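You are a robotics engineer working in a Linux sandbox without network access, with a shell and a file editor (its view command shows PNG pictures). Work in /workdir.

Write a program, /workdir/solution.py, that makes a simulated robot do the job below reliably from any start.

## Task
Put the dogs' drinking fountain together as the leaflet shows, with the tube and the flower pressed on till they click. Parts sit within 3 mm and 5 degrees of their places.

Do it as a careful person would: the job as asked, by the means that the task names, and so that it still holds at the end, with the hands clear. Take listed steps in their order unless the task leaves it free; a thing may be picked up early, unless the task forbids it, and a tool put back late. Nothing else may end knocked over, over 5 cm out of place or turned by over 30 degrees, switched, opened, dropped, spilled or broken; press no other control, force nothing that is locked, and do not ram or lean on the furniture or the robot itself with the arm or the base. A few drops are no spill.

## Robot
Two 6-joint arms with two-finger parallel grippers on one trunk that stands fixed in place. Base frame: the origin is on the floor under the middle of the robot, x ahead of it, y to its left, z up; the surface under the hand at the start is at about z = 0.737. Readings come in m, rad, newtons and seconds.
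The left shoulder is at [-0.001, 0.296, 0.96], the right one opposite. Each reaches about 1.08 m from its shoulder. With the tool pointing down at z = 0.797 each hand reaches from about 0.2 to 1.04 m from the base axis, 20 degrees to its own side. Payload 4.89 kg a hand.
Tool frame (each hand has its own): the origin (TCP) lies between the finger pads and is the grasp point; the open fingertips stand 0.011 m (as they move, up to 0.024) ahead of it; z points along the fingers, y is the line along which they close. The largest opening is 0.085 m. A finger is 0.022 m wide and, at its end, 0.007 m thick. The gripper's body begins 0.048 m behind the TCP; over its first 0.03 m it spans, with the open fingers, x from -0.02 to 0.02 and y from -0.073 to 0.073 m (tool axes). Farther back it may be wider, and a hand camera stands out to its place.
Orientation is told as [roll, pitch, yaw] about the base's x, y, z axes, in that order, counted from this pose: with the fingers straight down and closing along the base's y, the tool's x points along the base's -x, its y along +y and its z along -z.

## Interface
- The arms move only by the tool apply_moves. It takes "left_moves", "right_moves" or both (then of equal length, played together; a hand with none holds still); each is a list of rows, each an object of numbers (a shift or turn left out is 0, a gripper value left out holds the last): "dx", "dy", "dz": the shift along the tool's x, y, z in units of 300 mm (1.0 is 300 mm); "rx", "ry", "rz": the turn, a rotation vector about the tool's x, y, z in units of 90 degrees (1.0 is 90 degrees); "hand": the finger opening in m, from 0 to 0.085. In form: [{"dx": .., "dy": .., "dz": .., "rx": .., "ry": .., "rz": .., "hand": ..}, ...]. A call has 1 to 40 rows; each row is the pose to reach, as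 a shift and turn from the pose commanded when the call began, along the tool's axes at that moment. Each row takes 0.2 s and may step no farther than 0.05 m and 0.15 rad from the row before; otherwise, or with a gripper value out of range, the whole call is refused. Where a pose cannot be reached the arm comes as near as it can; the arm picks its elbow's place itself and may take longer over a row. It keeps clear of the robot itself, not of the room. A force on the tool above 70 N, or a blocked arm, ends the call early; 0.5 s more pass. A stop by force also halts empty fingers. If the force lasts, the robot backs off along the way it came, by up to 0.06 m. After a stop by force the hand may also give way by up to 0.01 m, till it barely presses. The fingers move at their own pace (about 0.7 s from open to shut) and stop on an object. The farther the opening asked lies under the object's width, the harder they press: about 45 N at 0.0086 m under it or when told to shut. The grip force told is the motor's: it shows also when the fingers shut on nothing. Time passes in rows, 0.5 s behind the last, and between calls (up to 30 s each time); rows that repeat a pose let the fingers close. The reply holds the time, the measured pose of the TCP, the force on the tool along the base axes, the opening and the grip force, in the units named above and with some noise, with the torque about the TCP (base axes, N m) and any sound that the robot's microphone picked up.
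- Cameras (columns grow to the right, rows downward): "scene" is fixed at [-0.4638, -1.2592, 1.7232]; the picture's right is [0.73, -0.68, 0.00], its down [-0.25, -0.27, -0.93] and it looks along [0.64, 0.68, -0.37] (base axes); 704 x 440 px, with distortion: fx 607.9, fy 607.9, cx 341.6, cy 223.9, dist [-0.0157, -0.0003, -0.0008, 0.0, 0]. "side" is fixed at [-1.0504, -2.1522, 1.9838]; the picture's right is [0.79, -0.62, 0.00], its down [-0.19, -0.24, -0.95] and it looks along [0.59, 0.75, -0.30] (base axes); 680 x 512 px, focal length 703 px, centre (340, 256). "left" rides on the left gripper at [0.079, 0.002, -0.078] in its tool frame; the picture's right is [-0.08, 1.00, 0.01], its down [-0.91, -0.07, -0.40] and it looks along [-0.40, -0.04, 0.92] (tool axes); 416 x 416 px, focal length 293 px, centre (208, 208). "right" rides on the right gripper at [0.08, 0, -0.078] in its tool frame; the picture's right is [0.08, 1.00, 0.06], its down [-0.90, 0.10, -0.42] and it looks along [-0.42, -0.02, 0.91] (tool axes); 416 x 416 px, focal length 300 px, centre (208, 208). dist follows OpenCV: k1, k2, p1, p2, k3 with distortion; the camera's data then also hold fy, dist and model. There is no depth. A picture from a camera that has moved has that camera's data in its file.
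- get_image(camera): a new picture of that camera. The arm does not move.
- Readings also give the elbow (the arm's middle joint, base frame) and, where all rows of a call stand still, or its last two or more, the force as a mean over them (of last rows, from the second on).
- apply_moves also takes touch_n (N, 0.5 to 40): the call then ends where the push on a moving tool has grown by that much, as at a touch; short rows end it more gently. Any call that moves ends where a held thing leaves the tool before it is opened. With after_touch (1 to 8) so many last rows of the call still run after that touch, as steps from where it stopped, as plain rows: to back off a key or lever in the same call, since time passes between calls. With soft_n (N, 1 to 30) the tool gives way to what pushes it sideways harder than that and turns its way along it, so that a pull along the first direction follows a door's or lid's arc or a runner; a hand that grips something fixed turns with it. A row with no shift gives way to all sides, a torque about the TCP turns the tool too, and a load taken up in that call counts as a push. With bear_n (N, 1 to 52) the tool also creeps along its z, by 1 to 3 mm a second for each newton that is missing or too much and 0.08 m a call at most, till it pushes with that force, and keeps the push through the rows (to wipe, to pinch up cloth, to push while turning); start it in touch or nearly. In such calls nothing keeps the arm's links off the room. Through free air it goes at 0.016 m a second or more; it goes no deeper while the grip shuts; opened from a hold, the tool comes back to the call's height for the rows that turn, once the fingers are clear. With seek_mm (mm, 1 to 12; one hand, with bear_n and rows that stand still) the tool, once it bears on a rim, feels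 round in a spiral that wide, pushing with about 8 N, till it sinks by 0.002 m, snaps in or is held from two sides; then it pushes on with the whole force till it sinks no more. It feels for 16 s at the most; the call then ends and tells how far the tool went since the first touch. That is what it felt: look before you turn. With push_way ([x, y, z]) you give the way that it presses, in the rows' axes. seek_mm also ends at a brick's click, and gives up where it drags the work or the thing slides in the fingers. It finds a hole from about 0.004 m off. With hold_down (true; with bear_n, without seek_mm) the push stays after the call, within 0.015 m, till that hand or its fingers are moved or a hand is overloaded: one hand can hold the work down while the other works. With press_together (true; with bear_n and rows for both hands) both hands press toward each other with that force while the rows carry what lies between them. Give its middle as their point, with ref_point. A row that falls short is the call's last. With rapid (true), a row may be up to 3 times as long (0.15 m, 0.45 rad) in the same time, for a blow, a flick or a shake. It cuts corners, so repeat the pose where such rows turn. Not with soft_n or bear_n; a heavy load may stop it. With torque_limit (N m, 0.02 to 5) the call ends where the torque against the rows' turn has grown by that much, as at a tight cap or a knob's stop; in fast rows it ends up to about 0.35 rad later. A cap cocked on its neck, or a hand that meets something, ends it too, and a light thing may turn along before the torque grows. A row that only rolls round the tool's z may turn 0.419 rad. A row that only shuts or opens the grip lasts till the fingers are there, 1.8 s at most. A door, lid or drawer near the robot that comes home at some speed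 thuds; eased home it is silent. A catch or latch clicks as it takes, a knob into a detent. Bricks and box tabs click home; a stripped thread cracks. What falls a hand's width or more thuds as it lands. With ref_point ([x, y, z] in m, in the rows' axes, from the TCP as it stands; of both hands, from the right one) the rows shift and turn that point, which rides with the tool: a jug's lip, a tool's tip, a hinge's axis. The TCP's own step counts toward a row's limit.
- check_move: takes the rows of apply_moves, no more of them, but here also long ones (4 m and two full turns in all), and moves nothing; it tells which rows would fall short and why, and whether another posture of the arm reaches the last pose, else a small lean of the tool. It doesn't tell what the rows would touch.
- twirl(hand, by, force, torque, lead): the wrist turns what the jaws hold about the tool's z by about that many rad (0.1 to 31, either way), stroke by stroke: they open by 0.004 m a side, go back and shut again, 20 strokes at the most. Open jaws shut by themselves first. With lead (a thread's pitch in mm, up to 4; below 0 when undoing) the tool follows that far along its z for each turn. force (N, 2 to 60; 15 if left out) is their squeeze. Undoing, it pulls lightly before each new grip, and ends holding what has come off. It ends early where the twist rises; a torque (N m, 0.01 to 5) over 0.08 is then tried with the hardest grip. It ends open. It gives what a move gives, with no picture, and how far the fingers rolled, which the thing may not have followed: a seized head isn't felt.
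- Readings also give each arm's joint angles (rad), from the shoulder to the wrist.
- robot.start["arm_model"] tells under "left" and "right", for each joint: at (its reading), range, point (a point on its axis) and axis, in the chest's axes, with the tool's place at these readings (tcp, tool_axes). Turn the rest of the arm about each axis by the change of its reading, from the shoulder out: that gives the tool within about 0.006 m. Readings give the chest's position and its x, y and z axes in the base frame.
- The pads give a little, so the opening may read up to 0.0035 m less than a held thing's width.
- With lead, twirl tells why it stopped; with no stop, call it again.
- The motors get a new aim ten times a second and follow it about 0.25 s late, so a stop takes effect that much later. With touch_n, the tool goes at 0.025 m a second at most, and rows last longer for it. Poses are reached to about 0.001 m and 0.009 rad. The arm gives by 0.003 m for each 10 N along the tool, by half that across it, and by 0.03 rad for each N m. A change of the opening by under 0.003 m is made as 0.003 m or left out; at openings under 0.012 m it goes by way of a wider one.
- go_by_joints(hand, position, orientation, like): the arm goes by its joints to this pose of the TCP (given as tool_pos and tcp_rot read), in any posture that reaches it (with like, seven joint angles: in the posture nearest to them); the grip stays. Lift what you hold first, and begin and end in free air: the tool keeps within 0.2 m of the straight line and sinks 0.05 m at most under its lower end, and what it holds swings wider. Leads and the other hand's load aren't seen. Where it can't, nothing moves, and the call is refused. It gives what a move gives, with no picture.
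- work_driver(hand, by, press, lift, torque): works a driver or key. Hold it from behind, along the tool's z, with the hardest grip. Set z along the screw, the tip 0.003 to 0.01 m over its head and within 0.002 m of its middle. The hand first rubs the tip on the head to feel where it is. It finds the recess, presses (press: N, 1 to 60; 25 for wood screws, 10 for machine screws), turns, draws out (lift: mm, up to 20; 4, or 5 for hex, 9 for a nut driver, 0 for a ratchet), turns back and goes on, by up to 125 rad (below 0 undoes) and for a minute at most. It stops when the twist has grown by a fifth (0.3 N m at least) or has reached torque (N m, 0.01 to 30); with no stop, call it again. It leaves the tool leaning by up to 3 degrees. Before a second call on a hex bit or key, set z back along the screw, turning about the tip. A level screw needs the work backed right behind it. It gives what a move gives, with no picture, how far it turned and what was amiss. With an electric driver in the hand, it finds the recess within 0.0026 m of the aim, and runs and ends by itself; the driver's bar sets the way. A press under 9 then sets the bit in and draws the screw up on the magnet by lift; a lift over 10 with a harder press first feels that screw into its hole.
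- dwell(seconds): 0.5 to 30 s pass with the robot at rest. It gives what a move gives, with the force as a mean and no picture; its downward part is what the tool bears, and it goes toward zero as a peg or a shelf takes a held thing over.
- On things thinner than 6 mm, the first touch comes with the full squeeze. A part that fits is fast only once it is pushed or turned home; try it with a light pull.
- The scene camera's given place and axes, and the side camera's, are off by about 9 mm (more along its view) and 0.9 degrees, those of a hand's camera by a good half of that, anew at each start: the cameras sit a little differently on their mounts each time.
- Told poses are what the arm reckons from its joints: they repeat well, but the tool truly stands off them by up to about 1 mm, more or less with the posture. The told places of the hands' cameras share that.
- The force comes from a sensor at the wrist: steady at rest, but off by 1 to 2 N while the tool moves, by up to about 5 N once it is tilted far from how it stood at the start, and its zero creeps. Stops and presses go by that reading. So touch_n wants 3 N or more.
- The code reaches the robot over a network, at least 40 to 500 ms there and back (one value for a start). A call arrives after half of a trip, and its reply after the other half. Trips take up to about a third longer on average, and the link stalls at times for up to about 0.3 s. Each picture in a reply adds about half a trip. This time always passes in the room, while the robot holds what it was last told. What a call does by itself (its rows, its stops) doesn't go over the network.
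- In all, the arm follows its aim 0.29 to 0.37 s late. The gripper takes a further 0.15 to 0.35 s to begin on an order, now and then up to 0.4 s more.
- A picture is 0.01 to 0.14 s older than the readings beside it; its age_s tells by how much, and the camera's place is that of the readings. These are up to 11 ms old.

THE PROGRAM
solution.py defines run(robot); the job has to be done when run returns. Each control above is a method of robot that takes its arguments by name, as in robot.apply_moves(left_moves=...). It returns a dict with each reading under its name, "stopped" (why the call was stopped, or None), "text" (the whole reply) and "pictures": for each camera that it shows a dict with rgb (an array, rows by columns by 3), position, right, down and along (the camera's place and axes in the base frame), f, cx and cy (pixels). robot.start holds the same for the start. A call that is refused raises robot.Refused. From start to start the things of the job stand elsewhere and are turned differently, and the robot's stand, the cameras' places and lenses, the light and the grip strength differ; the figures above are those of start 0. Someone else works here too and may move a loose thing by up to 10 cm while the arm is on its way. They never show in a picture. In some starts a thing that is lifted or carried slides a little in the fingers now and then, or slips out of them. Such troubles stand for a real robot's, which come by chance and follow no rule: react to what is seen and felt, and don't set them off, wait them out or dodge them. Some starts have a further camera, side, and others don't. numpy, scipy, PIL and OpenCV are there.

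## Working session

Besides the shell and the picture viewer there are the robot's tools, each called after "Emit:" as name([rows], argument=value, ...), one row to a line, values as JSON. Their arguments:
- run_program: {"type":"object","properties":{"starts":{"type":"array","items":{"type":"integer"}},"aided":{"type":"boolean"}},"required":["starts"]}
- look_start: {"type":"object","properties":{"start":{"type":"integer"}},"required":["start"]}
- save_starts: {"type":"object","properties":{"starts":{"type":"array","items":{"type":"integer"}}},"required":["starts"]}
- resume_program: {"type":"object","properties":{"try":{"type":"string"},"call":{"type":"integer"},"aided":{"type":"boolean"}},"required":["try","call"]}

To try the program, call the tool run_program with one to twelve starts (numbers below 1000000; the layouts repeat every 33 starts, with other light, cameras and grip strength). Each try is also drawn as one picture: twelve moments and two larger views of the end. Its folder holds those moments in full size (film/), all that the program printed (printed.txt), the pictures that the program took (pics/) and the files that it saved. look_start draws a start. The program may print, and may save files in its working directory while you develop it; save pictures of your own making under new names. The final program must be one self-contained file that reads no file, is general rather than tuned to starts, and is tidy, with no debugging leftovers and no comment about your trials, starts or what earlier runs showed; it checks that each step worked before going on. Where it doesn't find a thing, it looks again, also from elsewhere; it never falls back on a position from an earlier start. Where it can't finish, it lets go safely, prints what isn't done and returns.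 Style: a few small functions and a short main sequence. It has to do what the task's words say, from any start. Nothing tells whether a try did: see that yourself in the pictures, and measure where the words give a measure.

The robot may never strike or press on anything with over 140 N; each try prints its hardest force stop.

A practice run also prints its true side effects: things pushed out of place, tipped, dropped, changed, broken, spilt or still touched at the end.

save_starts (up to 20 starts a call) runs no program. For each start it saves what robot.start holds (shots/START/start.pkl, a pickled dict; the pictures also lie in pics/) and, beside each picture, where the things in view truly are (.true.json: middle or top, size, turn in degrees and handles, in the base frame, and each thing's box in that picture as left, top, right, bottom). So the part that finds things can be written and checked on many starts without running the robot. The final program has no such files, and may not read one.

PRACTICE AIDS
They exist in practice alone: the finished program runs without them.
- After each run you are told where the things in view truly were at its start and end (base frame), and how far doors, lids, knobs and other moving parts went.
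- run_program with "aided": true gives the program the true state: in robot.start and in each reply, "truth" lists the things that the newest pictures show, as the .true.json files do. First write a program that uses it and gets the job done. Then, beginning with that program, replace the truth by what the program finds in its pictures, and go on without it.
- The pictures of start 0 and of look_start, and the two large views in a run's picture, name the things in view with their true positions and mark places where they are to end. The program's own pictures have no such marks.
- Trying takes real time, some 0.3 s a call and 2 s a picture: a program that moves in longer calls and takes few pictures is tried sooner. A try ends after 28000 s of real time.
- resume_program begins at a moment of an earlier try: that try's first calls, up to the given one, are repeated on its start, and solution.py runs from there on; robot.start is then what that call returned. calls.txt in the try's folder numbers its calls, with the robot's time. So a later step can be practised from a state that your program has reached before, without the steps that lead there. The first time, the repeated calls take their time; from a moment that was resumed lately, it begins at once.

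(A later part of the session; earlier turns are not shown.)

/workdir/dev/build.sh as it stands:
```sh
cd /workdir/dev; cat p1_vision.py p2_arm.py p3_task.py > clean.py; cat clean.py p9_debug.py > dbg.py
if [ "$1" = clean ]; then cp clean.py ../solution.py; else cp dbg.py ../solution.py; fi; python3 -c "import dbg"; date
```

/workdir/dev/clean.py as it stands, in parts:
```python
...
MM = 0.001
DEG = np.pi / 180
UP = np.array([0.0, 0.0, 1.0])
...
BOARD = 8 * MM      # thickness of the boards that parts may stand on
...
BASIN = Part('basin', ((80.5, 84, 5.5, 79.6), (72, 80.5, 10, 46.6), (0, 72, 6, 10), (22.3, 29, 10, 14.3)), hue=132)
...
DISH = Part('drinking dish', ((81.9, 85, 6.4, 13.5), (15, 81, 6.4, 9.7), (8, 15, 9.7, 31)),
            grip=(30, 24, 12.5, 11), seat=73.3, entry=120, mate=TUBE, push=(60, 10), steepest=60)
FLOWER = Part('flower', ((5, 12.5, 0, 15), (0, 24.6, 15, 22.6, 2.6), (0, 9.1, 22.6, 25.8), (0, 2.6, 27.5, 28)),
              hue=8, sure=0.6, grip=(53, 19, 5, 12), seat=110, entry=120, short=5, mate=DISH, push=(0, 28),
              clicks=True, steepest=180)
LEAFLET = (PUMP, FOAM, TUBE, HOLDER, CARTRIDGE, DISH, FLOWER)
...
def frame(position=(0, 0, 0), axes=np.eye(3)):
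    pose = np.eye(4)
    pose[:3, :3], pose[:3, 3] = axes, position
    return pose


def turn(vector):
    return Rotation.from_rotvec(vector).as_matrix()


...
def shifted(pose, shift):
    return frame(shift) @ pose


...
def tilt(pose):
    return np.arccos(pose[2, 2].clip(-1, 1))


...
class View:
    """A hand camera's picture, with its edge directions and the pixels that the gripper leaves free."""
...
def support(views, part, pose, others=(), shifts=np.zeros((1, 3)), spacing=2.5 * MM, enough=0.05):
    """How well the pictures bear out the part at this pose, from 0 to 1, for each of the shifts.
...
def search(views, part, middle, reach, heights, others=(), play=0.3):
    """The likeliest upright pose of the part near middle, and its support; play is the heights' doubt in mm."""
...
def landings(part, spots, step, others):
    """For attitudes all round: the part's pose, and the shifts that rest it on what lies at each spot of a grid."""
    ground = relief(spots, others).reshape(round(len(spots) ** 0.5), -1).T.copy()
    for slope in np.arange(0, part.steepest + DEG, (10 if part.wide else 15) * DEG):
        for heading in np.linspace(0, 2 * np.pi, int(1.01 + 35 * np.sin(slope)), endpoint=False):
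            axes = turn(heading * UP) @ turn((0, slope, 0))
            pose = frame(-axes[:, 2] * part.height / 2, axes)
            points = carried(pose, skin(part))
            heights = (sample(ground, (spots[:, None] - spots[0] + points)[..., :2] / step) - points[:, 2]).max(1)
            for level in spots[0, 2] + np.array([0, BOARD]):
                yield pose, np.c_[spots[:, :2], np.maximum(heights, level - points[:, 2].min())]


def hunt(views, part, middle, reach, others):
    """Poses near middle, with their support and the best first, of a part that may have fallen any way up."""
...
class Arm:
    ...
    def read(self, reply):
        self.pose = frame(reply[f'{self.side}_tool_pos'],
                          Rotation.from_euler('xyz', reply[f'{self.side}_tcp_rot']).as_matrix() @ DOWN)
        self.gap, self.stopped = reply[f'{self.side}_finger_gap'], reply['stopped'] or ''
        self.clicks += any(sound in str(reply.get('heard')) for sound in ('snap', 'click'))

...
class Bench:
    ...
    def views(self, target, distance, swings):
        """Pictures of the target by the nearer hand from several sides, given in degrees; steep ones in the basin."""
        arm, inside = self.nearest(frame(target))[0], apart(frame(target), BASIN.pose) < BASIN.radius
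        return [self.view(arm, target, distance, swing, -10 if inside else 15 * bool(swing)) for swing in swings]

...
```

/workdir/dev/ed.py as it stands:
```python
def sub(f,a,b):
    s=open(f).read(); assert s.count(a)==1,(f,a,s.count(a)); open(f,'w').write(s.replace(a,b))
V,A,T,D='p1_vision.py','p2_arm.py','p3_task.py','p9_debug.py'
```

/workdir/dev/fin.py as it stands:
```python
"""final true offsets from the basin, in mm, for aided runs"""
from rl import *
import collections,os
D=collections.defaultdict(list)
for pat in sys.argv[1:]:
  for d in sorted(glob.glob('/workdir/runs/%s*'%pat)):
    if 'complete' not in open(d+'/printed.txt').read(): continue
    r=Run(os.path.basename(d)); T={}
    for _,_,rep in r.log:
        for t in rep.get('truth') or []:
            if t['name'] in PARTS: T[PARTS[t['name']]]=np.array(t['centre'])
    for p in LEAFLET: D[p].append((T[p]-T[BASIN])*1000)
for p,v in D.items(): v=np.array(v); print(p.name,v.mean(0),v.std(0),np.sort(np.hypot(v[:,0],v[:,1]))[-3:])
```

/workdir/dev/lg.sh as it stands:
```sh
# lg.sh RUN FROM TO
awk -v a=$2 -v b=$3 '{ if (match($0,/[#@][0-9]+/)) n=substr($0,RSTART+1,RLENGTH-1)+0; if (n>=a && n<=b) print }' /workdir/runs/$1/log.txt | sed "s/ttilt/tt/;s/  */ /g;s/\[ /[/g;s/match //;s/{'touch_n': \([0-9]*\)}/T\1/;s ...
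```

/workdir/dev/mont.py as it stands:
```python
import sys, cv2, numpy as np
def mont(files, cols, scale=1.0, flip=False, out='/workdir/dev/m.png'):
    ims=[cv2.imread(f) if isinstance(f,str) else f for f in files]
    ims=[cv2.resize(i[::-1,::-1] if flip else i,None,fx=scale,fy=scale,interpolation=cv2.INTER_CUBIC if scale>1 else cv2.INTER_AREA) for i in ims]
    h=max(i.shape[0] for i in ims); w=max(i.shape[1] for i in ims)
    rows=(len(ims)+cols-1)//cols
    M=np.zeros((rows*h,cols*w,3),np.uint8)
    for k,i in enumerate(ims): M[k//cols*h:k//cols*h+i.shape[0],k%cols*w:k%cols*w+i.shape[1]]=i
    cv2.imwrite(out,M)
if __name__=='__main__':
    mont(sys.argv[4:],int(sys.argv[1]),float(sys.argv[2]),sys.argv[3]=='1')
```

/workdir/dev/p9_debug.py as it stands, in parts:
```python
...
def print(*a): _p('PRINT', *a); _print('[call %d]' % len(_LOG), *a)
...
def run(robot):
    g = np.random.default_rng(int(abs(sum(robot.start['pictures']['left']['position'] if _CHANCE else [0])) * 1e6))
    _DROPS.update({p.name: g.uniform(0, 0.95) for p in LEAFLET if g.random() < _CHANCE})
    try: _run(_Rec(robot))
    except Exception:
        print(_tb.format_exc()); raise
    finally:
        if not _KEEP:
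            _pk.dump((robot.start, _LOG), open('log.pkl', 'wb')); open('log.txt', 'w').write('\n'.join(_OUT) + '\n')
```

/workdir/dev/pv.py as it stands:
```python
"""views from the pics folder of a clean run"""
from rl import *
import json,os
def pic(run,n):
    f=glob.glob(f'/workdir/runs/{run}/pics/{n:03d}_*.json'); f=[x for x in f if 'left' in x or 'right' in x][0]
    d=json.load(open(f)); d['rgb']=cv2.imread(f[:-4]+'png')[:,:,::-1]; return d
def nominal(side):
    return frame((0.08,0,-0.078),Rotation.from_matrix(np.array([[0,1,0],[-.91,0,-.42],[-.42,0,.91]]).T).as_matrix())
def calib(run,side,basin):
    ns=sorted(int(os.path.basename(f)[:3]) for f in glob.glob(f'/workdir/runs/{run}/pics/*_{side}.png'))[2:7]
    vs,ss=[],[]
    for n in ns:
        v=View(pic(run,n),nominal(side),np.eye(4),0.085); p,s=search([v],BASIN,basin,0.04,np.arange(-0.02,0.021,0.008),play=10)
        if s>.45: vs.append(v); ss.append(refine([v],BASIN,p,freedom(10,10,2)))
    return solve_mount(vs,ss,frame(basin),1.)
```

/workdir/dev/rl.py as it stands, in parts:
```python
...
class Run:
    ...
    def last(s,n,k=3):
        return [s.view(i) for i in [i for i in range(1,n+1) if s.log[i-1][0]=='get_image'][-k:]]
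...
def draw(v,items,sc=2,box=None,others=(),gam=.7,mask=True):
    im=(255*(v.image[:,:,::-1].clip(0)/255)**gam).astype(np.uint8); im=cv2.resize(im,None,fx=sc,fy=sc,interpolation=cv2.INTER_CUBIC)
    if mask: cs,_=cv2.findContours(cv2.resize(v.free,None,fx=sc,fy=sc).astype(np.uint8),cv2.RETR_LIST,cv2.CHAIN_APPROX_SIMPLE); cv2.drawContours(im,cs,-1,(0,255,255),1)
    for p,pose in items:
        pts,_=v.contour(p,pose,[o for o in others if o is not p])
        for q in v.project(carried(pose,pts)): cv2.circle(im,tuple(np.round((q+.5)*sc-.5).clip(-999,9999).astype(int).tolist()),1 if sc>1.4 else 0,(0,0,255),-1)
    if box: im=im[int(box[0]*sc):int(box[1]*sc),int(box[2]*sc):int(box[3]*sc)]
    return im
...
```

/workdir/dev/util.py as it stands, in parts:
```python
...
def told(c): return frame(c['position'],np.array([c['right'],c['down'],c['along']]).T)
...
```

```bash
cd /workdir/dev; cat > e.py <<'E'
from ed import *
sub(V,"""            axes = turn(heading * UP) @ turn((0, slope, 0))
""","""            axes = turn(heading * UP) @ turn((0, slope, 0)) @ on_two_petals
""")
sub(V,"""    for slope in np.arange(0, part.steepest + DEG,""","""    on_two_petals = turn((part is FLOWER) * 30 * DEG * UP)
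    for slope in np.arange(0, part.steepest + DEG,""")
sub(T,"""-10 if inside else 15 * bool(swing)) for swing in swings]""","""15 if swing and not inside else -10) for swing in swings]""")
E
python3 e.py; sed -i 's/^_CHANCE = .*/_CHANCE = 0.0/' p9_debug.py; sh build.sh; cat > q.py <<'E'
from pv import *
import time
R='024_start111'
c,b=calib(R,'right',np.array([.757,-.181,.739])); BASIN.pose=b
others=[BASIN]+list(LEAFLET[:-1])
for p in others[1:]: p.pose=shifted(b,p.seat*UP)
g=np.random.default_rng(0)
ns=[368, 371, 374, 442, 445, 448, 488, 491, 494, 533, 536, 539, 578, 581, 584]
for tr in zip(ns[::3],ns[1::3],ns[2::3]):
    vs=[View(pic(R,n),nominal('right'),c,.085) for n in tr]
    u=np.mean([v.told[:3,3]+v.told[:3,2]*(.17+1.3*FLOWER.radius) for v in vs],0); print(tr,'guess',u*1000); u[2]=b[2,3]
    for k in range(2):
        t=time.time(); f=hunt(vs,FLOWER,u+k*g.normal(size=3)*(.002,.002,.0002),.03,others)
        if f: p,s=f[0]; print('   ',round(s,2),p[:3,3]*1000,round(tilt(p)/DEG),round(time.time()-t,1),len(f))
E
python3 q.py
```

```text
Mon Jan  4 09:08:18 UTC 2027
(368, 371, 374) guess [ 577.46 -403.74  757.57]
    0.62 [ 567.74 -400.58  747.47] 44 11.4 40
    0.62 [ 567.73 -400.55  747.51] 44 10.8 40
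(442, 445, 448) guess [ 577.68 -403.28  757.73]
    0.61 [ 567.85 -400.36  747.67] 45 10.4 40
    0.61 [ 567.83 -400.34  747.73] 45 9.9 39
(488, 491, 494) guess [ 577.53 -403.7   757.41]
    0.61 [ 567.97 -400.61  747.26] 44 9.8 40
    0.61 [ 567.93 -400.61  747.32] 44 9.8 40
(533, 536, 539) guess [ 577.55 -404.01  757.77]
    0.6 [ 567.58 -400.75  747.77] 45 9.8 40
    0.6 [ 567.75 -400.78  747.49] 45 9.8 40
(578, 581, 584) guess [ 577.27 -403.12  758.77]
    0.61 [ 567.96 -400.7   747.43] 45 9.8 40
    0.61 [ 567.94 -400.62  747.5 ] 45 9.7 40
```

```bash
cd /workdir/dev; cat > q.py <<'E'
import glob,re,numpy as np
seen=set(); n=0
for f in sorted(glob.glob('../runs/*/log.txt')):
    part=None; basin=None; n+=1; L=open(f).read().split('\n')
    for i,l in enumerate(L):
        m=re.search(r'solve_mount .* basin \[(.*?)\]',l)
        if m and basin is None: basin=np.array(m[1].split(),float)
        m=re.search(r'choose_route \w+ ([a-z ]+?) (direct|relay)',l)
        if m: part=m[1]
        if l.startswith('#') and 'left the tool' in l and not any('FORCED' in x for x in L[i-3:i]):
            m=re.search(r' ([lr]) (\S+) \[(.*?)\].*gap ([\d.]+)',l); p=np.array(m[3].split(),float)
            print(f.split('/')[2],part,m[2],'dist %.0f z %.0f gap %s'%(np.linalg.norm((p-basin)[:2]),p[2]-basin[2],m[4]))
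print(n)
E
python3 q.py
```

```text
012_start0 None move<set_down<fit dist 378 z 47 gap 54.7
012_start0 None set_gap<pick<fit dist 378 z 34 gap 56.9
012_start16 None set_gap<pick<fit dist 370 z 34 gap 54.0
012_start16 None set_gap<pick<fit dist 183 z 26 gap 54.8
012_start19 None move<insert<fit dist 358 z 136 gap 53.0
012_start28 None set_gap<pick<fit dist 372 z 37 gap 54.8
012_start28 None move<insert<fit dist 29 z 170 gap 13.7
012_start29 None feel<lower<insert dist 1 z 56 gap 56.9
012_start31 None feel<lower<insert dist 0 z 61 gap 57.1
012_start32 None feel<lower<insert dist 2 z 55 gap 55.6
012_start6 None feel<lower<insert dist 0 z 56 gap 57.0
012_start8 None feel<set_down<fit dist 184 z 24 gap 53.6
012_start8 None feel<lower<insert dist 2 z 54 gap 57.2
012_start8 None move<insert<fit dist 185 z 165 gap 20.0
013_start10 foam sleeve set_gap<pick<bring dist 363 z 32 gap 52.4
013_start12 foam sleeve feel<lower<insert dist 3 z 55 gap 56.4
013_start14 foam sleeve move<carry dist 365 z 68 gap 53.2
013_start18 foam sleeve feel<lower<insert dist 1 z 54 gap 54.7
013_start2 foam sleeve move<carry dist 369 z 47 gap 54.7
013_start31 foam sleeve set_gap<pick<bring dist 341 z 32 gap 55.9
013_start4 foam sleeve feel<lower<insert dist 2 z 54 gap 56.0
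013_start4 filter holder move<carry dist 201 z 166 gap 16.0
013_start4 flower move<carry dist 280 z 107 gap 41.3
014_start25 foam sleeve set_gap<pick<bring dist 286 z 32 gap 55.1
014_start25 drinking dish move<carry dist 139 z 183 gap 19.2
020_start14 foam sleeve feel<lower<insert dist 1 z 60 gap 57.2
020_start21 foam sleeve feel<lower<insert dist 1 z 55 gap 57.1
020_start22 foam sleeve feel<set_down<bring dist 191 z 22 gap 54.0
020_start22 foam sleeve set_gap<pick<bring dist 186 z 24 gap 56.0
020_start22 foam sleeve set_gap<pick<bring dist 186 z 24 gap 55.7
020_start24 foam sleeve set_gap<pick<bring dist 332 z 34 gap 54.8
020_start34 pump move<carry dist 305 z 143 gap 34.3
020_start49 riser tube move<carry dist 205 z 180 gap 0.0
020_start49 filter holder move<carry dist 244 z 168 gap 16.3
021_start21 foam sleeve set_gap<pick<bring dist 331 z 33 gap 54.7
021_start22 foam sleeve feel<set_down<bring dist 197 z 23 gap 52.9
021_start22 foam sleeve feel<lower<insert dist 0 z 61 gap 54.0
021_start31 foam sleeve move<carry dist 342 z 58 gap 54.5
021_start34 foam sleeve set_gap<pick<bring dist 437 z 34 gap 55.1
021_start35 foam sleeve set_gap<pick<bring dist 369 z 34 gap 54.4
021_start38 foam sleeve move<carry dist 340 z 135 gap 53.9
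021_start38 foam sleeve move<carry dist 339 z 100 gap 53.9
021_start38 cartridge move<carry dist 326 z 101 gap 48.0
021_start40 foam sleeve set_gap<pick<bring dist 179 z 33 gap 55.1
021_start40 foam sleeve set_gap<pick<bring dist 179 z 35 gap 54.4
021_start41 foam sleeve feel<set_down<bring dist 184 z 21 gap 52.9
021_start42 foam sleeve feel<lower<insert dist 1 z 53 gap 57.3
022_start33 foam sleeve set_gap<pick<bring dist 184 z 24 gap 53.6
022_start43 foam sleeve set_gap<pick<bring dist 363 z 33 gap 50.8
022_start44 cartridge move<carry dist 400 z 117 gap 48.3
022_start44 cartridge move<carry dist 397 z 151 gap 48.8
022_start45 foam sleeve set_gap<pick<bring dist 303 z 33 gap 53.9
022_start46 riser tube move<carry dist 349 z 176 gap 0.0
022_start46 cartridge move<carry dist 343 z 118 gap 48.4
022_start47 foam sleeve set_gap<pick<bring dist 366 z 32 gap 54.2
022_start50 foam sleeve move<carry dist 0 z 136 gap 53.6
022_start53 foam sleeve set_gap<pick<bring dist 288 z 32 gap 54.1
023_start56 foam sleeve set_gap<pick<bring dist 339 z 35 gap 53.6
023_start57 foam sleeve feel<lower<insert dist 1 z 69 gap 53.6
023_start58 foam sleeve set_gap<pick<bring dist 313 z 32 gap 54.1
023_start58 foam sleeve set_gap<pick<bring dist 121 z 39 gap 53.2
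023_start58 foam sleeve feel<lower<insert dist 0 z 53 gap 55.9
023_start59 cartridge move<carry dist 322 z 159 gap 46.0
023_start59 drinking dish move<carry dist 193 z 174 gap 17.2
023_start62 foam sleeve feel<set_down<bring dist 188 z 28 gap 54.1
023_start63 foam sleeve feel<lower<insert dist 1 z 52 gap 56.4
023_start64 foam sleeve set_gap<pick<bring dist 342 z 32 gap 53.9
023_start64 foam sleeve set_gap<pick<bring dist 327 z 32 gap 53.6
023_start64 cartridge move<carry dist 329 z 157 gap 48.7
023_start64 cartridge move<carry dist 327 z 121 gap 45.5
023_start65 pump move<carry dist 285 z 124 gap 31.5
023_start65 foam sleeve feel<lower<insert dist 1 z 55 gap 53.6
88
```

```bash
cd /workdir/dev; sed -i 's/^_CHANCE = .*/_CHANCE = 0.3/; s/g.uniform(0, 0.95)/g.uniform(0, 0.7)/' p9_debug.py; sh build.sh; grep -n "def views" -A4 p3_task.py; df -h /workdir | tail -1
```

```text
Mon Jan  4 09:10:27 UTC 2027
84:    def views(self, target, distance, swings):
85-        """Pictures of the target by the nearer hand from several sides, given in degrees; steep ones in the basin."""
86-        arm, inside = self.nearest(frame(target))[0], apart(frame(target), BASIN.pose) < BASIN.radius
87-        return [self.view(arm, target, distance, swing, 15 if swing and not inside else -10) for swing in swings]
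88-
/dev/vda        252G  8.6G   73G  11% /
```

Emit:
run_program(starts=[113,114,115,116,117,118,119,120,121,122,123,124], aided=true)

```text
start 113: the program ran to its end; ended at 563 s after 280 calls; force stops 0; side effects: none; picture: runs/025_start113/film.png
truly, at the start (base frame, m): fountain basin middle [0.762, -0.154, 0.774], turned -90.0 degrees; fountain pump middle [0.767, 0.063, 0.764], turned -180.0 degrees; foam sleeve middle [0.786, 0.211, 0.754], turned 16.0 degrees; filter holder middle [0.832, -0.396, 0.756], turned -102.0 degrees; carbon cartridge middle [0.757, -0.489, 0.751], turned 112.0 degrees; drinking dish middle [0.881, 0.105, 0.758], turned -140.0 degrees; riser tube middle [0.907, -0.492, 0.783], turned -103.0 degrees; flower spout middle [0.621, -0.412, 0.748], turned -77.0 degrees; spout parts board middle [0.81, -0.41, 0.743], turned -79.0 degrees; pump parts board middle [0.846, 0.111, 0.74], turned -99.0 degrees
truly, at the end (base frame, m): fountain basin middle [0.762, -0.155, 0.774], turned -90.0 degrees; filter holder middle [0.762, -0.154, 0.795], turned -97.0 degrees; carbon cartridge middle [0.763, -0.155, 0.794], turned 130.0 degrees; drinking dish middle [0.762, -0.155, 0.823], turned -150.0 degrees; riser tube middle [0.762, -0.155, 0.813], turned -73.0 degrees; flower spout middle [0.762, -0.155, 0.858], turned -90.0 degrees
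truly, parts that move: pink gift box front wall turns from 90 (shut) to 0 (open) degrees: 0 at the start, 0 to 0 on the way, 0 at the end
[call 68] Trouble: forced drop
[call 168] Trouble: forced drop
[call 220] Trouble: forced drop
[call 280] The fountain is complete.

start 114: the program ran to its end; ended at 465 s after 226 calls; force stops 0; side effects: none; picture: runs/025_start114/film.png
truly, at the start (base frame, m): fountain basin middle [0.725, -0.056, 0.774], turned 84.0 degrees; fountain pump middle [0.689, 0.187, 0.764], turned 47.0 degrees; foam sleeve middle [0.721, 0.305, 0.754], turned -5.0 degrees; filter holder middle [0.853, -0.236, 0.756], turned 50.0 degrees; carbon cartridge middle [0.672, -0.391, 0.743], turned -111.0 degrees; drinking dish middle [0.818, 0.175, 0.758], turned -144.0 degrees; riser tube middle [0.941, -0.338, 0.783], turned 62.0 degrees; flower spout middle [0.527, -0.257, 0.748], turned -70.0 degrees; spout parts board middle [0.84, -0.266, 0.743], turned -68.0 degrees; pump parts board middle [0.781, 0.196, 0.74], turned -106.0 degrees
truly, at the end (base frame, m): fountain basin middle [0.725, -0.056, 0.774], turned 84.0 degrees; foam sleeve middle [0.725, -0.055, 0.761], turned -38.0 degrees; filter holder middle [0.724, -0.056, 0.795], turned 66.0 degrees; drinking dish middle [0.725, -0.056, 0.823], turned -173.0 degrees; riser tube middle [0.725, -0.056, 0.813], turned 77.0 degrees; flower spout middle [0.725, -0.056, 0.859], turned -90.0 degrees
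[call 160] Trouble: forced drop
[call 226] The fountain is complete.

start 115: the program ran to its end; ended at 793 s after 344 calls; force stops 0; side effects: none; picture: runs/025_start115/film.png
truly, at the start (base frame, m): fountain basin middle [0.899, -0.165, 0.778], turned -112.0 degrees; fountain pump middle [0.803, 0.085, 0.768], turned -46.0 degrees; foam sleeve middle [0.82, 0.198, 0.758], turned -35.0 degrees; filter holder middle [0.816, -0.394, 0.76], turned 81.0 degrees; carbon cartridge middle [0.536, -0.356, 0.747], turned 50.0 degrees; drinking dish middle [0.934, 0.11, 0.762], turned -41.0 degrees; riser tube middle [0.86, -0.515, 0.787], turned -7.0 degrees; flower spout middle [0.635, -0.387, 0.752], turned 6.0 degrees; spout parts board middle [0.808, -0.417, 0.747], turned -94.0 degrees
truly, at the end (base frame, m): fountain basin middle [0.899, -0.166, 0.778], turned -112.0 degrees; fountain pump middle [0.899, -0.165, 0.766], turned -60.0 degrees; foam sleeve middle [0.899, -0.165, 0.765], turned -63.0 degrees; filter holder middle [0.899, -0.165, 0.799], turned 102.0 degrees; carbon cartridge middle [0.899, -0.164, 0.798], turned 84.0 degrees; drinking dish middle [0.9, -0.165, 0.827], turned -76.0 degrees; riser tube middle [0.899, -0.165, 0.817], turned 25.0 degrees; flower spout middle [0.899, -0.165, 0.863], turned 31.0 degrees
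[call 159] Trouble: forced drop
[call 209] Trouble: forced drop
[call 236] Trouble: the drinking dish is not where it was
[call 262] Trouble: the drinking dish is not where it was
[call 344] The fountain is complete.

start 116: the program ran to its end; ended at 899 s after 367 calls; force stops 0; side effects: none; picture: runs/025_start116/film.png
truly, at the start (base frame, m): fountain basin middle [0.823, 0.041, 0.781], turned -147.0 degrees; fountain pump middle [0.767, 0.202, 0.771], turned 173.0 degrees; foam sleeve middle [0.697, 0.334, 0.761], turned -20.0 degrees; filter holder middle [0.825, 0.341, 0.763], turned 7.0 degrees; carbon cartridge middle [0.659, -0.277, 0.751], turned 5.0 degrees; drinking dish middle [0.875, -0.171, 0.765], turned -126.0 degrees; riser tube middle [0.946, -0.283, 0.79], turned -81.0 degrees; flower spout middle [0.609, -0.155, 0.755], turned 86.0 degrees; pump parts board middle [0.789, 0.336, 0.747], turned -55.0 degrees; spout parts board middle [0.859, -0.189, 0.75], turned -83.0 degrees
truly, at the end (base frame, m): fountain basin middle [0.824, 0.041, 0.781], turned -147.0 degrees; fountain pump middle [0.823, 0.04, 0.769], turned 159.0 degrees; foam sleeve middle [0.823, 0.041, 0.768], turned -32.0 degrees; filter holder middle [0.823, 0.041, 0.802], turned -55.0 degrees; carbon cartridge middle [0.823, 0.04, 0.801], turned 65.0 degrees; drinking dish middle [0.823, 0.04, 0.83], turned -115.0 degrees; riser tube middle [0.823, 0.04, 0.821], turned -37.0 degrees; flower spout middle [0.823, 0.04, 0.866], turned 90.0 degrees
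[call 95] Trouble: forced drop
[call 153] Trouble: forced drop
[call 254] Trouble: forced drop
[call 307] Trouble: forced drop
[call 367] The fountain is complete.

start 117: the program ran to its end; ended at 737 s after 371 calls; force stops 0; side effects: none; picture: runs/025_start117/film.png
truly, at the start (base frame, m): fountain basin middle [0.762, -0.07, 0.77], turned -77.0 degrees; fountain pump middle [0.731, 0.193, 0.76], turned 80.0 degrees; foam sleeve middle [0.792, 0.271, 0.75], turned -33.0 degrees; filter holder middle [0.805, -0.287, 0.752], turned 8.0 degrees; carbon cartridge middle [0.693, -0.38, 0.747], turned -169.0 degrees; drinking dish middle [0.869, 0.171, 0.754], turned 54.0 degrees; riser tube middle [0.818, -0.435, 0.779], turned -17.0 degrees; flower spout middle [0.56, -0.29, 0.744], turned 175.0 degrees; spout parts board middle [0.763, -0.326, 0.739], turned -93.0 degrees; pump parts board middle [0.827, 0.169, 0.736], turned -119.0 degrees
truly, at the end (base frame, m): fountain basin middle [0.762, -0.07, 0.77], turned -77.0 degrees; fountain pump middle [0.762, -0.07, 0.758], turned 51.0 degrees; foam sleeve middle [0.762, -0.07, 0.757], turned -51.0 degrees; filter holder middle [0.762, -0.07, 0.791], turned 23.0 degrees; carbon cartridge middle [0.761, -0.07, 0.79], turned -143.0 degrees; drinking dish middle [0.762, -0.07, 0.819], turned -26.0 degrees; riser tube middle [0.762, -0.07, 0.809], turned 13.0 degrees; flower spout middle [0.762, -0.07, 0.855], turned 150.0 degrees
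[call 49] Trouble: forced drop
[call 103] Trouble: forced drop
[call 157] Trouble: forced drop
[call 211] Trouble: forced drop
[call 259] Trouble: forced drop
[call 311] Trouble: forced drop
[call 371] The fountain is complete.

start 118: the program ran to its end; ended at 499 s after 255 calls; force stops 0; side effects: none; picture: runs/025_start118/film.png
truly, at the start (base frame, m): fountain basin middle [0.843, 0.217, 0.782], turned -100.0 degrees; fountain pump middle [0.678, 0.414, 0.772], turned 103.0 degrees; foam sleeve middle [0.692, 0.541, 0.762], turned -32.0 degrees; filter holder middle [0.792, 0.46, 0.764], turned -10.0 degrees; carbon cartridge middle [0.595, -0.062, 0.751], turned -169.0 degrees; drinking dish middle [0.855, -0.048, 0.766], turned 155.0 degrees; riser tube middle [0.952, -0.127, 0.791], turned -142.0 degrees; flower spout middle [0.728, -0.046, 0.764], turned -87.0 degrees; spout parts board middle [0.833, -0.075, 0.751], turned -63.0 degrees; pump parts board middle [0.765, 0.467, 0.748], turned -87.0 degrees
truly, at the end (base frame, m): fountain basin middle [0.843, 0.217, 0.782], turned -100.0 degrees; fountain pump middle [0.844, 0.217, 0.77], turned 88.0 degrees; foam sleeve middle [0.843, 0.216, 0.769], turned -45.0 degrees; filter holder middle [0.844, 0.217, 0.803], turned -14.0 degrees; carbon cartridge middle [0.844, 0.216, 0.802], turned -138.0 degrees; drinking dish middle [0.844, 0.216, 0.831], turned 174.0 degrees; riser tube middle [0.844, 0.217, 0.822], turned -132.0 degrees; flower spout middle [0.844, 0.217, 0.867], turned -91.0 degrees
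[call 95] Trouble: forced drop
[call 150] Trouble: forced drop
[call 255] The fountain is complete.

start 119: the program ran to its end; ended at 720 s after 345 calls; force stops 0; side effects: none; picture: runs/025_start119/film.png
truly, at the start (base frame, m): fountain basin middle [0.805, 0.055, 0.78], turned -87.0 degrees; fountain pump middle [0.7, 0.215, 0.77], turned 59.0 degrees; foam sleeve middle [0.691, 0.319, 0.76], turned -134.0 degrees; filter holder middle [0.819, 0.313, 0.762], turned 106.0 degrees; carbon cartridge middle [0.639, -0.229, 0.749], turned 34.0 degrees; drinking dish middle [0.845, -0.17, 0.764], turned 89.0 degrees; riser tube middle [0.911, -0.273, 0.789], turned -88.0 degrees; flower spout middle [0.659, -0.326, 0.754], turned 67.0 degrees; pump parts board middle [0.779, 0.303, 0.746], turned -85.0 degrees; spout parts board middle [0.834, -0.194, 0.749], turned -75.0 degrees
truly, at the end (base frame, m): fountain basin middle [0.805, 0.055, 0.78], turned -87.0 degrees; fountain pump middle [0.805, 0.055, 0.768], turned 43.0 degrees; foam sleeve middle [0.805, 0.055, 0.767], turned -154.0 degrees; filter holder middle [0.805, 0.055, 0.801], turned 91.0 degrees; carbon cartridge middle [0.805, 0.054, 0.8], turned 52.0 degrees; drinking dish middle [0.805, 0.054, 0.829], turned 88.0 degrees; riser tube middle [0.805, 0.055, 0.819], turned -72.0 degrees; flower spout middle [0.805, 0.055, 0.864], turned 30.0 degrees
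[call 72] Trouble: forced drop
[call 126] Trouble: forced drop
[call 197] Trouble: the cartridge is not where it was
[call 269] Trouble: forced drop
[call 345] The fountain is complete.

start 120: the program ran to its end; ended at 548 s after 282 calls; force stops 0; side effects: none; picture: runs/025_start120/film.png
truly, at the start (base frame, m): fountain basin middle [0.72, -0.209, 0.78], turned -91.0 degrees; fountain pump middle [0.763, 0.003, 0.77], turned 169.0 degrees; foam sleeve middle [0.814, 0.107, 0.76], turned -12.0 degrees; filter holder middle [0.909, 0.017, 0.762], turned 80.0 degrees; carbon cartridge middle [0.67, -0.54, 0.757], turned 47.0 degrees; drinking dish middle [0.773, -0.429, 0.764], turned -7.0 degrees; riser tube middle [0.846, -0.55, 0.789], turned -61.0 degrees; flower spout middle [0.486, -0.452, 0.754], turned -177.0 degrees; spout parts board middle [0.751, -0.468, 0.749], turned -88.0 degrees
truly, at the end (base frame, m): fountain basin middle [0.72, -0.211, 0.78], turned -90.0 degrees; fountain pump middle [0.72, -0.211, 0.768], turned -142.0 degrees; foam sleeve middle [0.721, -0.211, 0.767], turned -11.0 degrees; filter holder middle [0.72, -0.211, 0.801], turned 65.0 degrees; carbon cartridge middle [0.721, -0.211, 0.8], turned 79.0 degrees; drinking dish middle [0.72, -0.211, 0.829], turned -1.0 degrees; riser tube middle [0.72, -0.211, 0.819], turned -44.0 degrees; flower spout middle [0.72, -0.211, 0.865], turned -149.0 degrees
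[call 46] Trouble: forced drop
[call 81] Trouble: the pump is not where it was
[call 134] Trouble: forced drop
[call 282] The fountain is complete.

start 121: the program ran to its end; ended at 414 s after 219 calls; force stops 0; side effects: none; picture: runs/025_start121/film.png
truly, at the start (base frame, m): fountain basin middle [0.856, -0.048, 0.777], turned 15.0 degrees; fountain pump middle [0.727, 0.202, 0.767], turned -70.0 degrees; foam sleeve middle [0.742, 0.283, 0.757], turned -111.0 degrees; filter holder middle [0.845, 0.202, 0.759], turned -100.0 degrees; carbon cartridge middle [0.639, -0.377, 0.746], turned -25.0 degrees; drinking dish middle [0.85, -0.286, 0.761], turned -162.0 degrees; riser tube middle [0.935, -0.374, 0.786], turned 143.0 degrees; flower spout middle [0.645, -0.237, 0.751], turned -16.0 degrees; pump parts board middle [0.82, 0.218, 0.743], turned -87.0 degrees; spout parts board middle [0.84, -0.297, 0.746], turned -86.0 degrees
truly, at the end (base frame, m): fountain basin middle [0.856, -0.048, 0.777], turned 15.0 degrees; fountain pump middle [0.856, -0.048, 0.765], turned -85.0 degrees; foam sleeve middle [0.856, -0.048, 0.764], turned -120.0 degrees; filter holder middle [0.856, -0.049, 0.798], turned -113.0 degrees; carbon cartridge middle [0.856, -0.05, 0.797], turned 6.0 degrees; drinking dish middle [0.856, -0.048, 0.826], turned -143.0 degrees; riser tube middle [0.856, -0.048, 0.816], turned 157.0 degrees; flower spout middle [0.856, -0.048, 0.861], turned -30.0 degrees
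truly, parts that move: pink gift box right front ear turns from 90 (shut) to 0 (open) degrees: -0 at the start, -0 to -0 on the way, -0 at the end; pink gift box front wall turns from 90 (shut) to 0 (open) degrees: 0 at the start, 0 to 0 on the way, 0 at the end
[call 161] Trouble: forced drop
[call 219] The fountain is complete.

start 122: the program ran to its end; ended at 561 s after 304 calls; force stops 0; side effects: none; picture: runs/025_start122/film.png
truly, at the start (base frame, m): fountain basin middle [0.836, -0.206, 0.773], turned -99.0 degrees; fountain pump middle [0.772, -0.001, 0.763], turned 23.0 degrees; foam sleeve middle [0.828, 0.134, 0.753], turned -73.0 degrees; filter holder middle [0.839, -0.399, 0.755], turned -132.0 degrees; carbon cartridge middle [0.744, -0.546, 0.75], turned 129.0 degrees; drinking dish middle [0.929, 0.03, 0.757], turned 42.0 degrees; riser tube middle [0.865, -0.519, 0.782], turned 106.0 degrees; flower spout middle [0.574, -0.421, 0.747], turned 133.0 degrees; spout parts board middle [0.804, -0.447, 0.742], turned -81.0 degrees
truly, at the end (base frame, m): fountain basin middle [0.836, -0.207, 0.773], turned -99.0 degrees; fountain pump middle [0.836, -0.207, 0.761], turned 130.0 degrees; foam sleeve middle [0.837, -0.207, 0.76], turned -105.0 degrees; filter holder middle [0.836, -0.207, 0.794], turned -95.0 degrees; carbon cartridge middle [0.836, -0.207, 0.793], turned 146.0 degrees; drinking dish middle [0.836, -0.207, 0.822], turned 22.0 degrees; riser tube middle [0.836, -0.207, 0.812], turned 105.0 degrees; flower spout middle [0.836, -0.207, 0.858], turned 150.0 degrees
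[call 48] Trouble: forced drop
[call 100] Trouble: forced drop
[call 153] Trouble: forced drop
[call 207] Trouble: forced drop
[call 304] The fountain is complete.

start 123: the program ran to its end; ended at 553 s after 263 calls; force stops 0; side effects: none; picture: runs/025_start123/film.png
truly, at the start (base frame, m): fountain basin middle [0.758, -0.158, 0.783], turned 165.0 degrees; fountain pump middle [0.833, 0.035, 0.773], turned -112.0 degrees; foam sleeve middle [0.82, 0.168, 0.763], turned 0.0 degrees; filter holder middle [0.946, 0.106, 0.765], turned 58.0 degrees; carbon cartridge middle [0.551, -0.38, 0.752], turned -10.0 degrees; drinking dish middle [0.839, -0.371, 0.767], turned 19.0 degrees; riser tube middle [0.889, -0.518, 0.792], turned 58.0 degrees; flower spout middle [0.72, -0.408, 0.765], turned 27.0 degrees; spout parts board middle [0.809, -0.418, 0.752], turned -81.0 degrees
truly, at the end (base frame, m): fountain basin middle [0.758, -0.158, 0.783], turned 165.0 degrees; fountain pump middle [0.759, -0.157, 0.771], turned -128.0 degrees; foam sleeve middle [0.758, -0.158, 0.77], turned -15.0 degrees; filter holder middle [0.759, -0.157, 0.804], turned 43.0 degrees; carbon cartridge middle [0.759, -0.157, 0.803], turned 21.0 degrees; drinking dish middle [0.759, -0.157, 0.832], turned 37.0 degrees; riser tube middle [0.759, -0.157, 0.822], turned -142.0 degrees; flower spout middle [0.759, -0.157, 0.868], turned 31.0 degrees
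[call 67] Trouble: forced drop
[call 123] Trouble: forced drop
[call 263] The fountain is complete.

start 124: the program ran to its end; ended at 631 s after 331 calls; force stops 0; side effects: none; picture: runs/025_start124/film.png
truly, at the start (base frame, m): fountain basin middle [0.777, -0.026, 0.777], turned -63.0 degrees; fountain pump middle [0.728, 0.181, 0.767], turned -46.0 degrees; foam sleeve middle [0.733, 0.284, 0.757], turned -20.0 degrees; filter holder middle [0.856, 0.27, 0.759], turned -30.0 degrees; carbon cartridge middle [0.585, -0.294, 0.746], turned 48.0 degrees; drinking dish middle [0.863, -0.256, 0.761], turned 68.0 degrees; riser tube middle [0.949, -0.357, 0.786], turned 5.0 degrees; flower spout middle [0.675, -0.303, 0.751], turned -109.0 degrees; spout parts board middle [0.845, -0.281, 0.746], turned -77.0 degrees; pump parts board middle [0.823, 0.251, 0.743], turned -88.0 degrees
truly, at the end (base frame, m): fountain basin middle [0.778, -0.028, 0.777], turned -63.0 degrees; fountain pump middle [0.778, -0.028, 0.765], turned -67.0 degrees; foam sleeve middle [0.778, -0.028, 0.764], turned -46.0 degrees; filter holder middle [0.778, -0.028, 0.798], turned -60.0 degrees; carbon cartridge middle [0.778, -0.028, 0.797], turned 65.0 degrees; drinking dish middle [0.778, -0.028, 0.826], turned 82.0 degrees; riser tube middle [0.778, -0.028, 0.816], turned 21.0 degrees; flower spout middle [0.778, -0.028, 0.861], turned -89.0 degrees
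[call 53] Trouble: forced drop
[call 219] Trouble: the flower is not where it was
[call 249] Trouble: forced drop
[call 331] The fountain is complete.
```

```bash
cd /workdir/dev; python3 fin.py 025 | cut -c1-220; grep -c FORCED ../runs/025_*/log.txt | awk -F: '{s+=$2} END{print s}'; sh lg.sh 025_start115 209 290 | grep -v "^#" | cut -c1-170 | head -50
```

```text
pump [  0.08   0.08 -12.  ] [0.49 0.49 0.  ] [1.   1.41 1.41]
foam sleeve [  0.08   0.08 -13.  ] [0.49 0.49 0.  ] [1. 1. 1.]
riser tube [ 0.08  0.08 39.17] [0.49 0.49 0.37] [1.   1.41 1.41]
filter holder [ 0.    0.17 21.  ] [0.58 0.55 0.  ] [1.   1.   1.41]
cartridge [ 0.17 -0.25 20.  ] [0.69 1.01 0.  ] [1.41 2.   2.  ]
drinking dish [ 0.17 -0.08 49.  ] [0.55 0.64 0.  ] [1.41 1.41 1.41]
flower [ 0.08  0.08 84.67] [0.49 0.49 0.47] [1.   1.41 1.41]
32
PRINT Trouble: forced drop
 @214 sight_fountain fountain 0.77 [900.3 -166.3 739. ] tilt 0.0 err [1.3 -0.3 1. ] tt 0
 @220 search guesses drinking dish 0.64 [833.1 14.1 747. ] tilt 0.0 err [1.1 0.1 -1. ] tt 8
 @227 search relocate drinking dish 0.63 [832.9 15. 747.1] tilt 0.0 err [0.9 1. -0.9] tt 8
 @227 hunt relocate drinking dish 0.60 [833.5 16.5 749.1] tilt 7.5 err [0.8 0.5 0.9] tt 8
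 @227 choose_route bring drinking dish direct cost 33 right lean 5 gap 48 goal tilt 0
 @230 sight_fountain fountain 0.74 [899.7 -165.2 739. ] tilt 0.0 err [0.7 0.8 1. ] tt 0
 @230 refine sight_seat riser tube [899.3 -164.9 777. ] tilt 0.0 err [0.3 1.1 1. ] tt 0
 @232 sight drinking dish 0.55 [832.8 15.4 747. ] tilt 0.0 err [0.8 1.4 -1. ] tt 8
 @232 sight drinking dish 0.55 [832.8 15.4 747. ] tilt 0.0 err [0.8 1.4 -1. ] tt 8
 @234 sight drinking dish 0.46 [832.5 15.3 747. ] tilt 0.0 err [0.5 1.3 -1. ] tt 8
 @234 sight drinking dish 0.53 [832.6 15.3 747. ] tilt 0.0 err [0.6 1.3 -1. ] tt 8
 @236 sight drinking dish 0.38 [832.5 15.5 747. ] tilt 0.0 err [0.5 1.5 -1. ] tt 8
PRINT Trouble: the drinking dish is not where it was
 @240 sight_fountain fountain 0.77 [900.6 -166.2 739. ] tilt 0.0 err [1.6 -0.2 1. ] tt 0
 @247 search guesses drinking dish 0.60 [833.1 14.6 747. ] tilt 0.0 err [1.1 0.6 -1. ] tt 8
 @253 search relocate drinking dish 0.62 [832.7 15.1 747. ] tilt 0.0 err [0.7 1.1 -1. ] tt 8
 @253 hunt relocate drinking dish 0.59 [832.9 16.4 749.4] tilt 7.6 err [0.2 0.4 1.3] tt 8
 @253 choose_route bring drinking dish direct cost 53 right lean 5 gap 48 goal tilt 0
 @256 sight_fountain fountain 0.75 [899.7 -165.2 739. ] tilt 0.0 err [0.7 0.8 1. ] tt 0
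 @256 refine sight_seat riser tube [899.3 -165. 777. ] tilt 0.0 err [0.3 1. 1. ] tt 0
 @258 sight drinking dish 0.61 [832.4 15.3 747. ] tilt 0.0 err [0.4 1.3 -1. ] tt 8
 @258 sight drinking dish 0.62 [832.4 15.3 747. ] tilt 0.0 err [0.4 1.3 -1. ] tt 8
 @260 sight drinking dish 0.45 [831.8 15.4 747. ] tilt 0.0 err [-0.2 1.4 -1. ] tt 8
 @260 sight drinking dish 0.55 [832. 15.3 747. ] tilt 0.0 err [0. 1.3 -1. ] tt 8
 @262 sight drinking dish 0.33 [831.9 15.3 747. ] tilt 0.0 err [-0.1 1.3 -1. ] tt 8
PRINT Trouble: the drinking dish is not where it was
 @266 sight_fountain fountain 0.78 [900.1 -166.2 739. ] tilt 0.0 err [1.1 -0.2 1. ] tt 0
 @273 search guesses drinking dish 0.59 [833.1 14.8 747. ] tilt 0.0 err [1.1 0.8 -1. ] tt 8
 @279 search relocate drinking dish 0.62 [832.9 15.1 747. ] tilt 0.0 err [0.9 1.1 -1. ] tt 8
 @279 hunt relocate drinking dish 0.60 [833.1 16.3 749.2] tilt 7.5 err [0.4 0.4 1.1] tt 8
 @279 choose_route bring drinking dish relay cost 65 left lean 0 gap 48 goal tilt 0
 @281 sight drinking dish 0.59 [834. 18.2 747. ] tilt 0.0 err [2. 4.2 -1. ] tt 8
 @281 sight drinking dish 0.58 [833.9 18.2 747. ] tilt 0.0 err [1.9 4.2 -1. ] tt 8
 @283 sight drinking dish 0.49 [832.6 14.4 747. ] tilt 0.0 err [0.6 0.4 -1. ] tt 8
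 @283 sight drinking dish 0.55 [833.9 17.9 747. ] tilt 0.0 err [1.9 3.9 -1. ] tt 8
 @285 sight drinking dish 0.43 [832.7 13.9 747. ] tilt 0.0 err [0.7 -0.1 -1. ] tt 8
 @285 sight drinking dish 0.51 [832.7 14.6 747. ] tilt 0.0 err [0.7 0.6 -1. ] tt 8
 @288 pick drinking dish 0.50 [830.9 13.7 747. ] tilt 0.0 err [-0.1 -0.3 -3. ] tt 0
```

```bash
cd /workdir/dev; cat > q.py <<'E'
from rl import *
R=Run('025_start115'); ims=[]
BASIN.pose=frame((.9,-.166,.739))
for n in (227,253):
    vs=R.last(n); u=np.array([.833,.015,.739])
    p0,s0=search(vs,DISH,u,.03,(0,BOARD),[BASIN])
    f=hunt(vs,DISH,u,.03,[BASIN])
    print(s0)
    for p,s in f[:4]: print('  ',round(s,2),support(vs,DISH,p,[BASIN]),support(vs,DISH,p,[BASIN],np.outer((-12,-6,6,12),MM*p[:3,2])),p[:3,3]*1000,tilt(p)/DEG)
    if n==227: ims+=[draw(v,[(DISH,p)],1.2,mask=False,gam=1) for p in (p0,f[0][0]) for v in vs]
mont(ims,3)
E
python3 q.py
```

```text
0.6226788677281695
   0.59 [0.73] [0.5  0.61 0.6  0.41] [833.38  16.47 749.1 ] 7.530559955773418
   0.58 [0.73] [0.5  0.62 0.61 0.4 ] [833.14  16.48 749.23] 7.579147926949727
   0.58 [0.72] [0.49 0.61 0.61 0.41] [832.68  16.43 749.07] 7.386579570683835
   0.58 [0.73] [0.5  0.61 0.61 0.41] [833.09  16.43 749.25] 7.5466951071642105
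0.6235984668647369
   0.6 [0.73] [0.49 0.6  0.61 0.41] [832.27  16.54 748.95] 7.5210533299821964
   0.59 [0.73] [0.52 0.63 0.6  0.4 ] [832.96  16.44 749.41] 7.566071751940604
   0.58 [0.73] [0.52 0.63 0.6  0.4 ] [832.98  16.42 749.34] 7.508050081917803
   0.58 [0.73] [0.52 0.63 0.6  0.41] [832.98  16.41 749.38] 7.531730980927573
```

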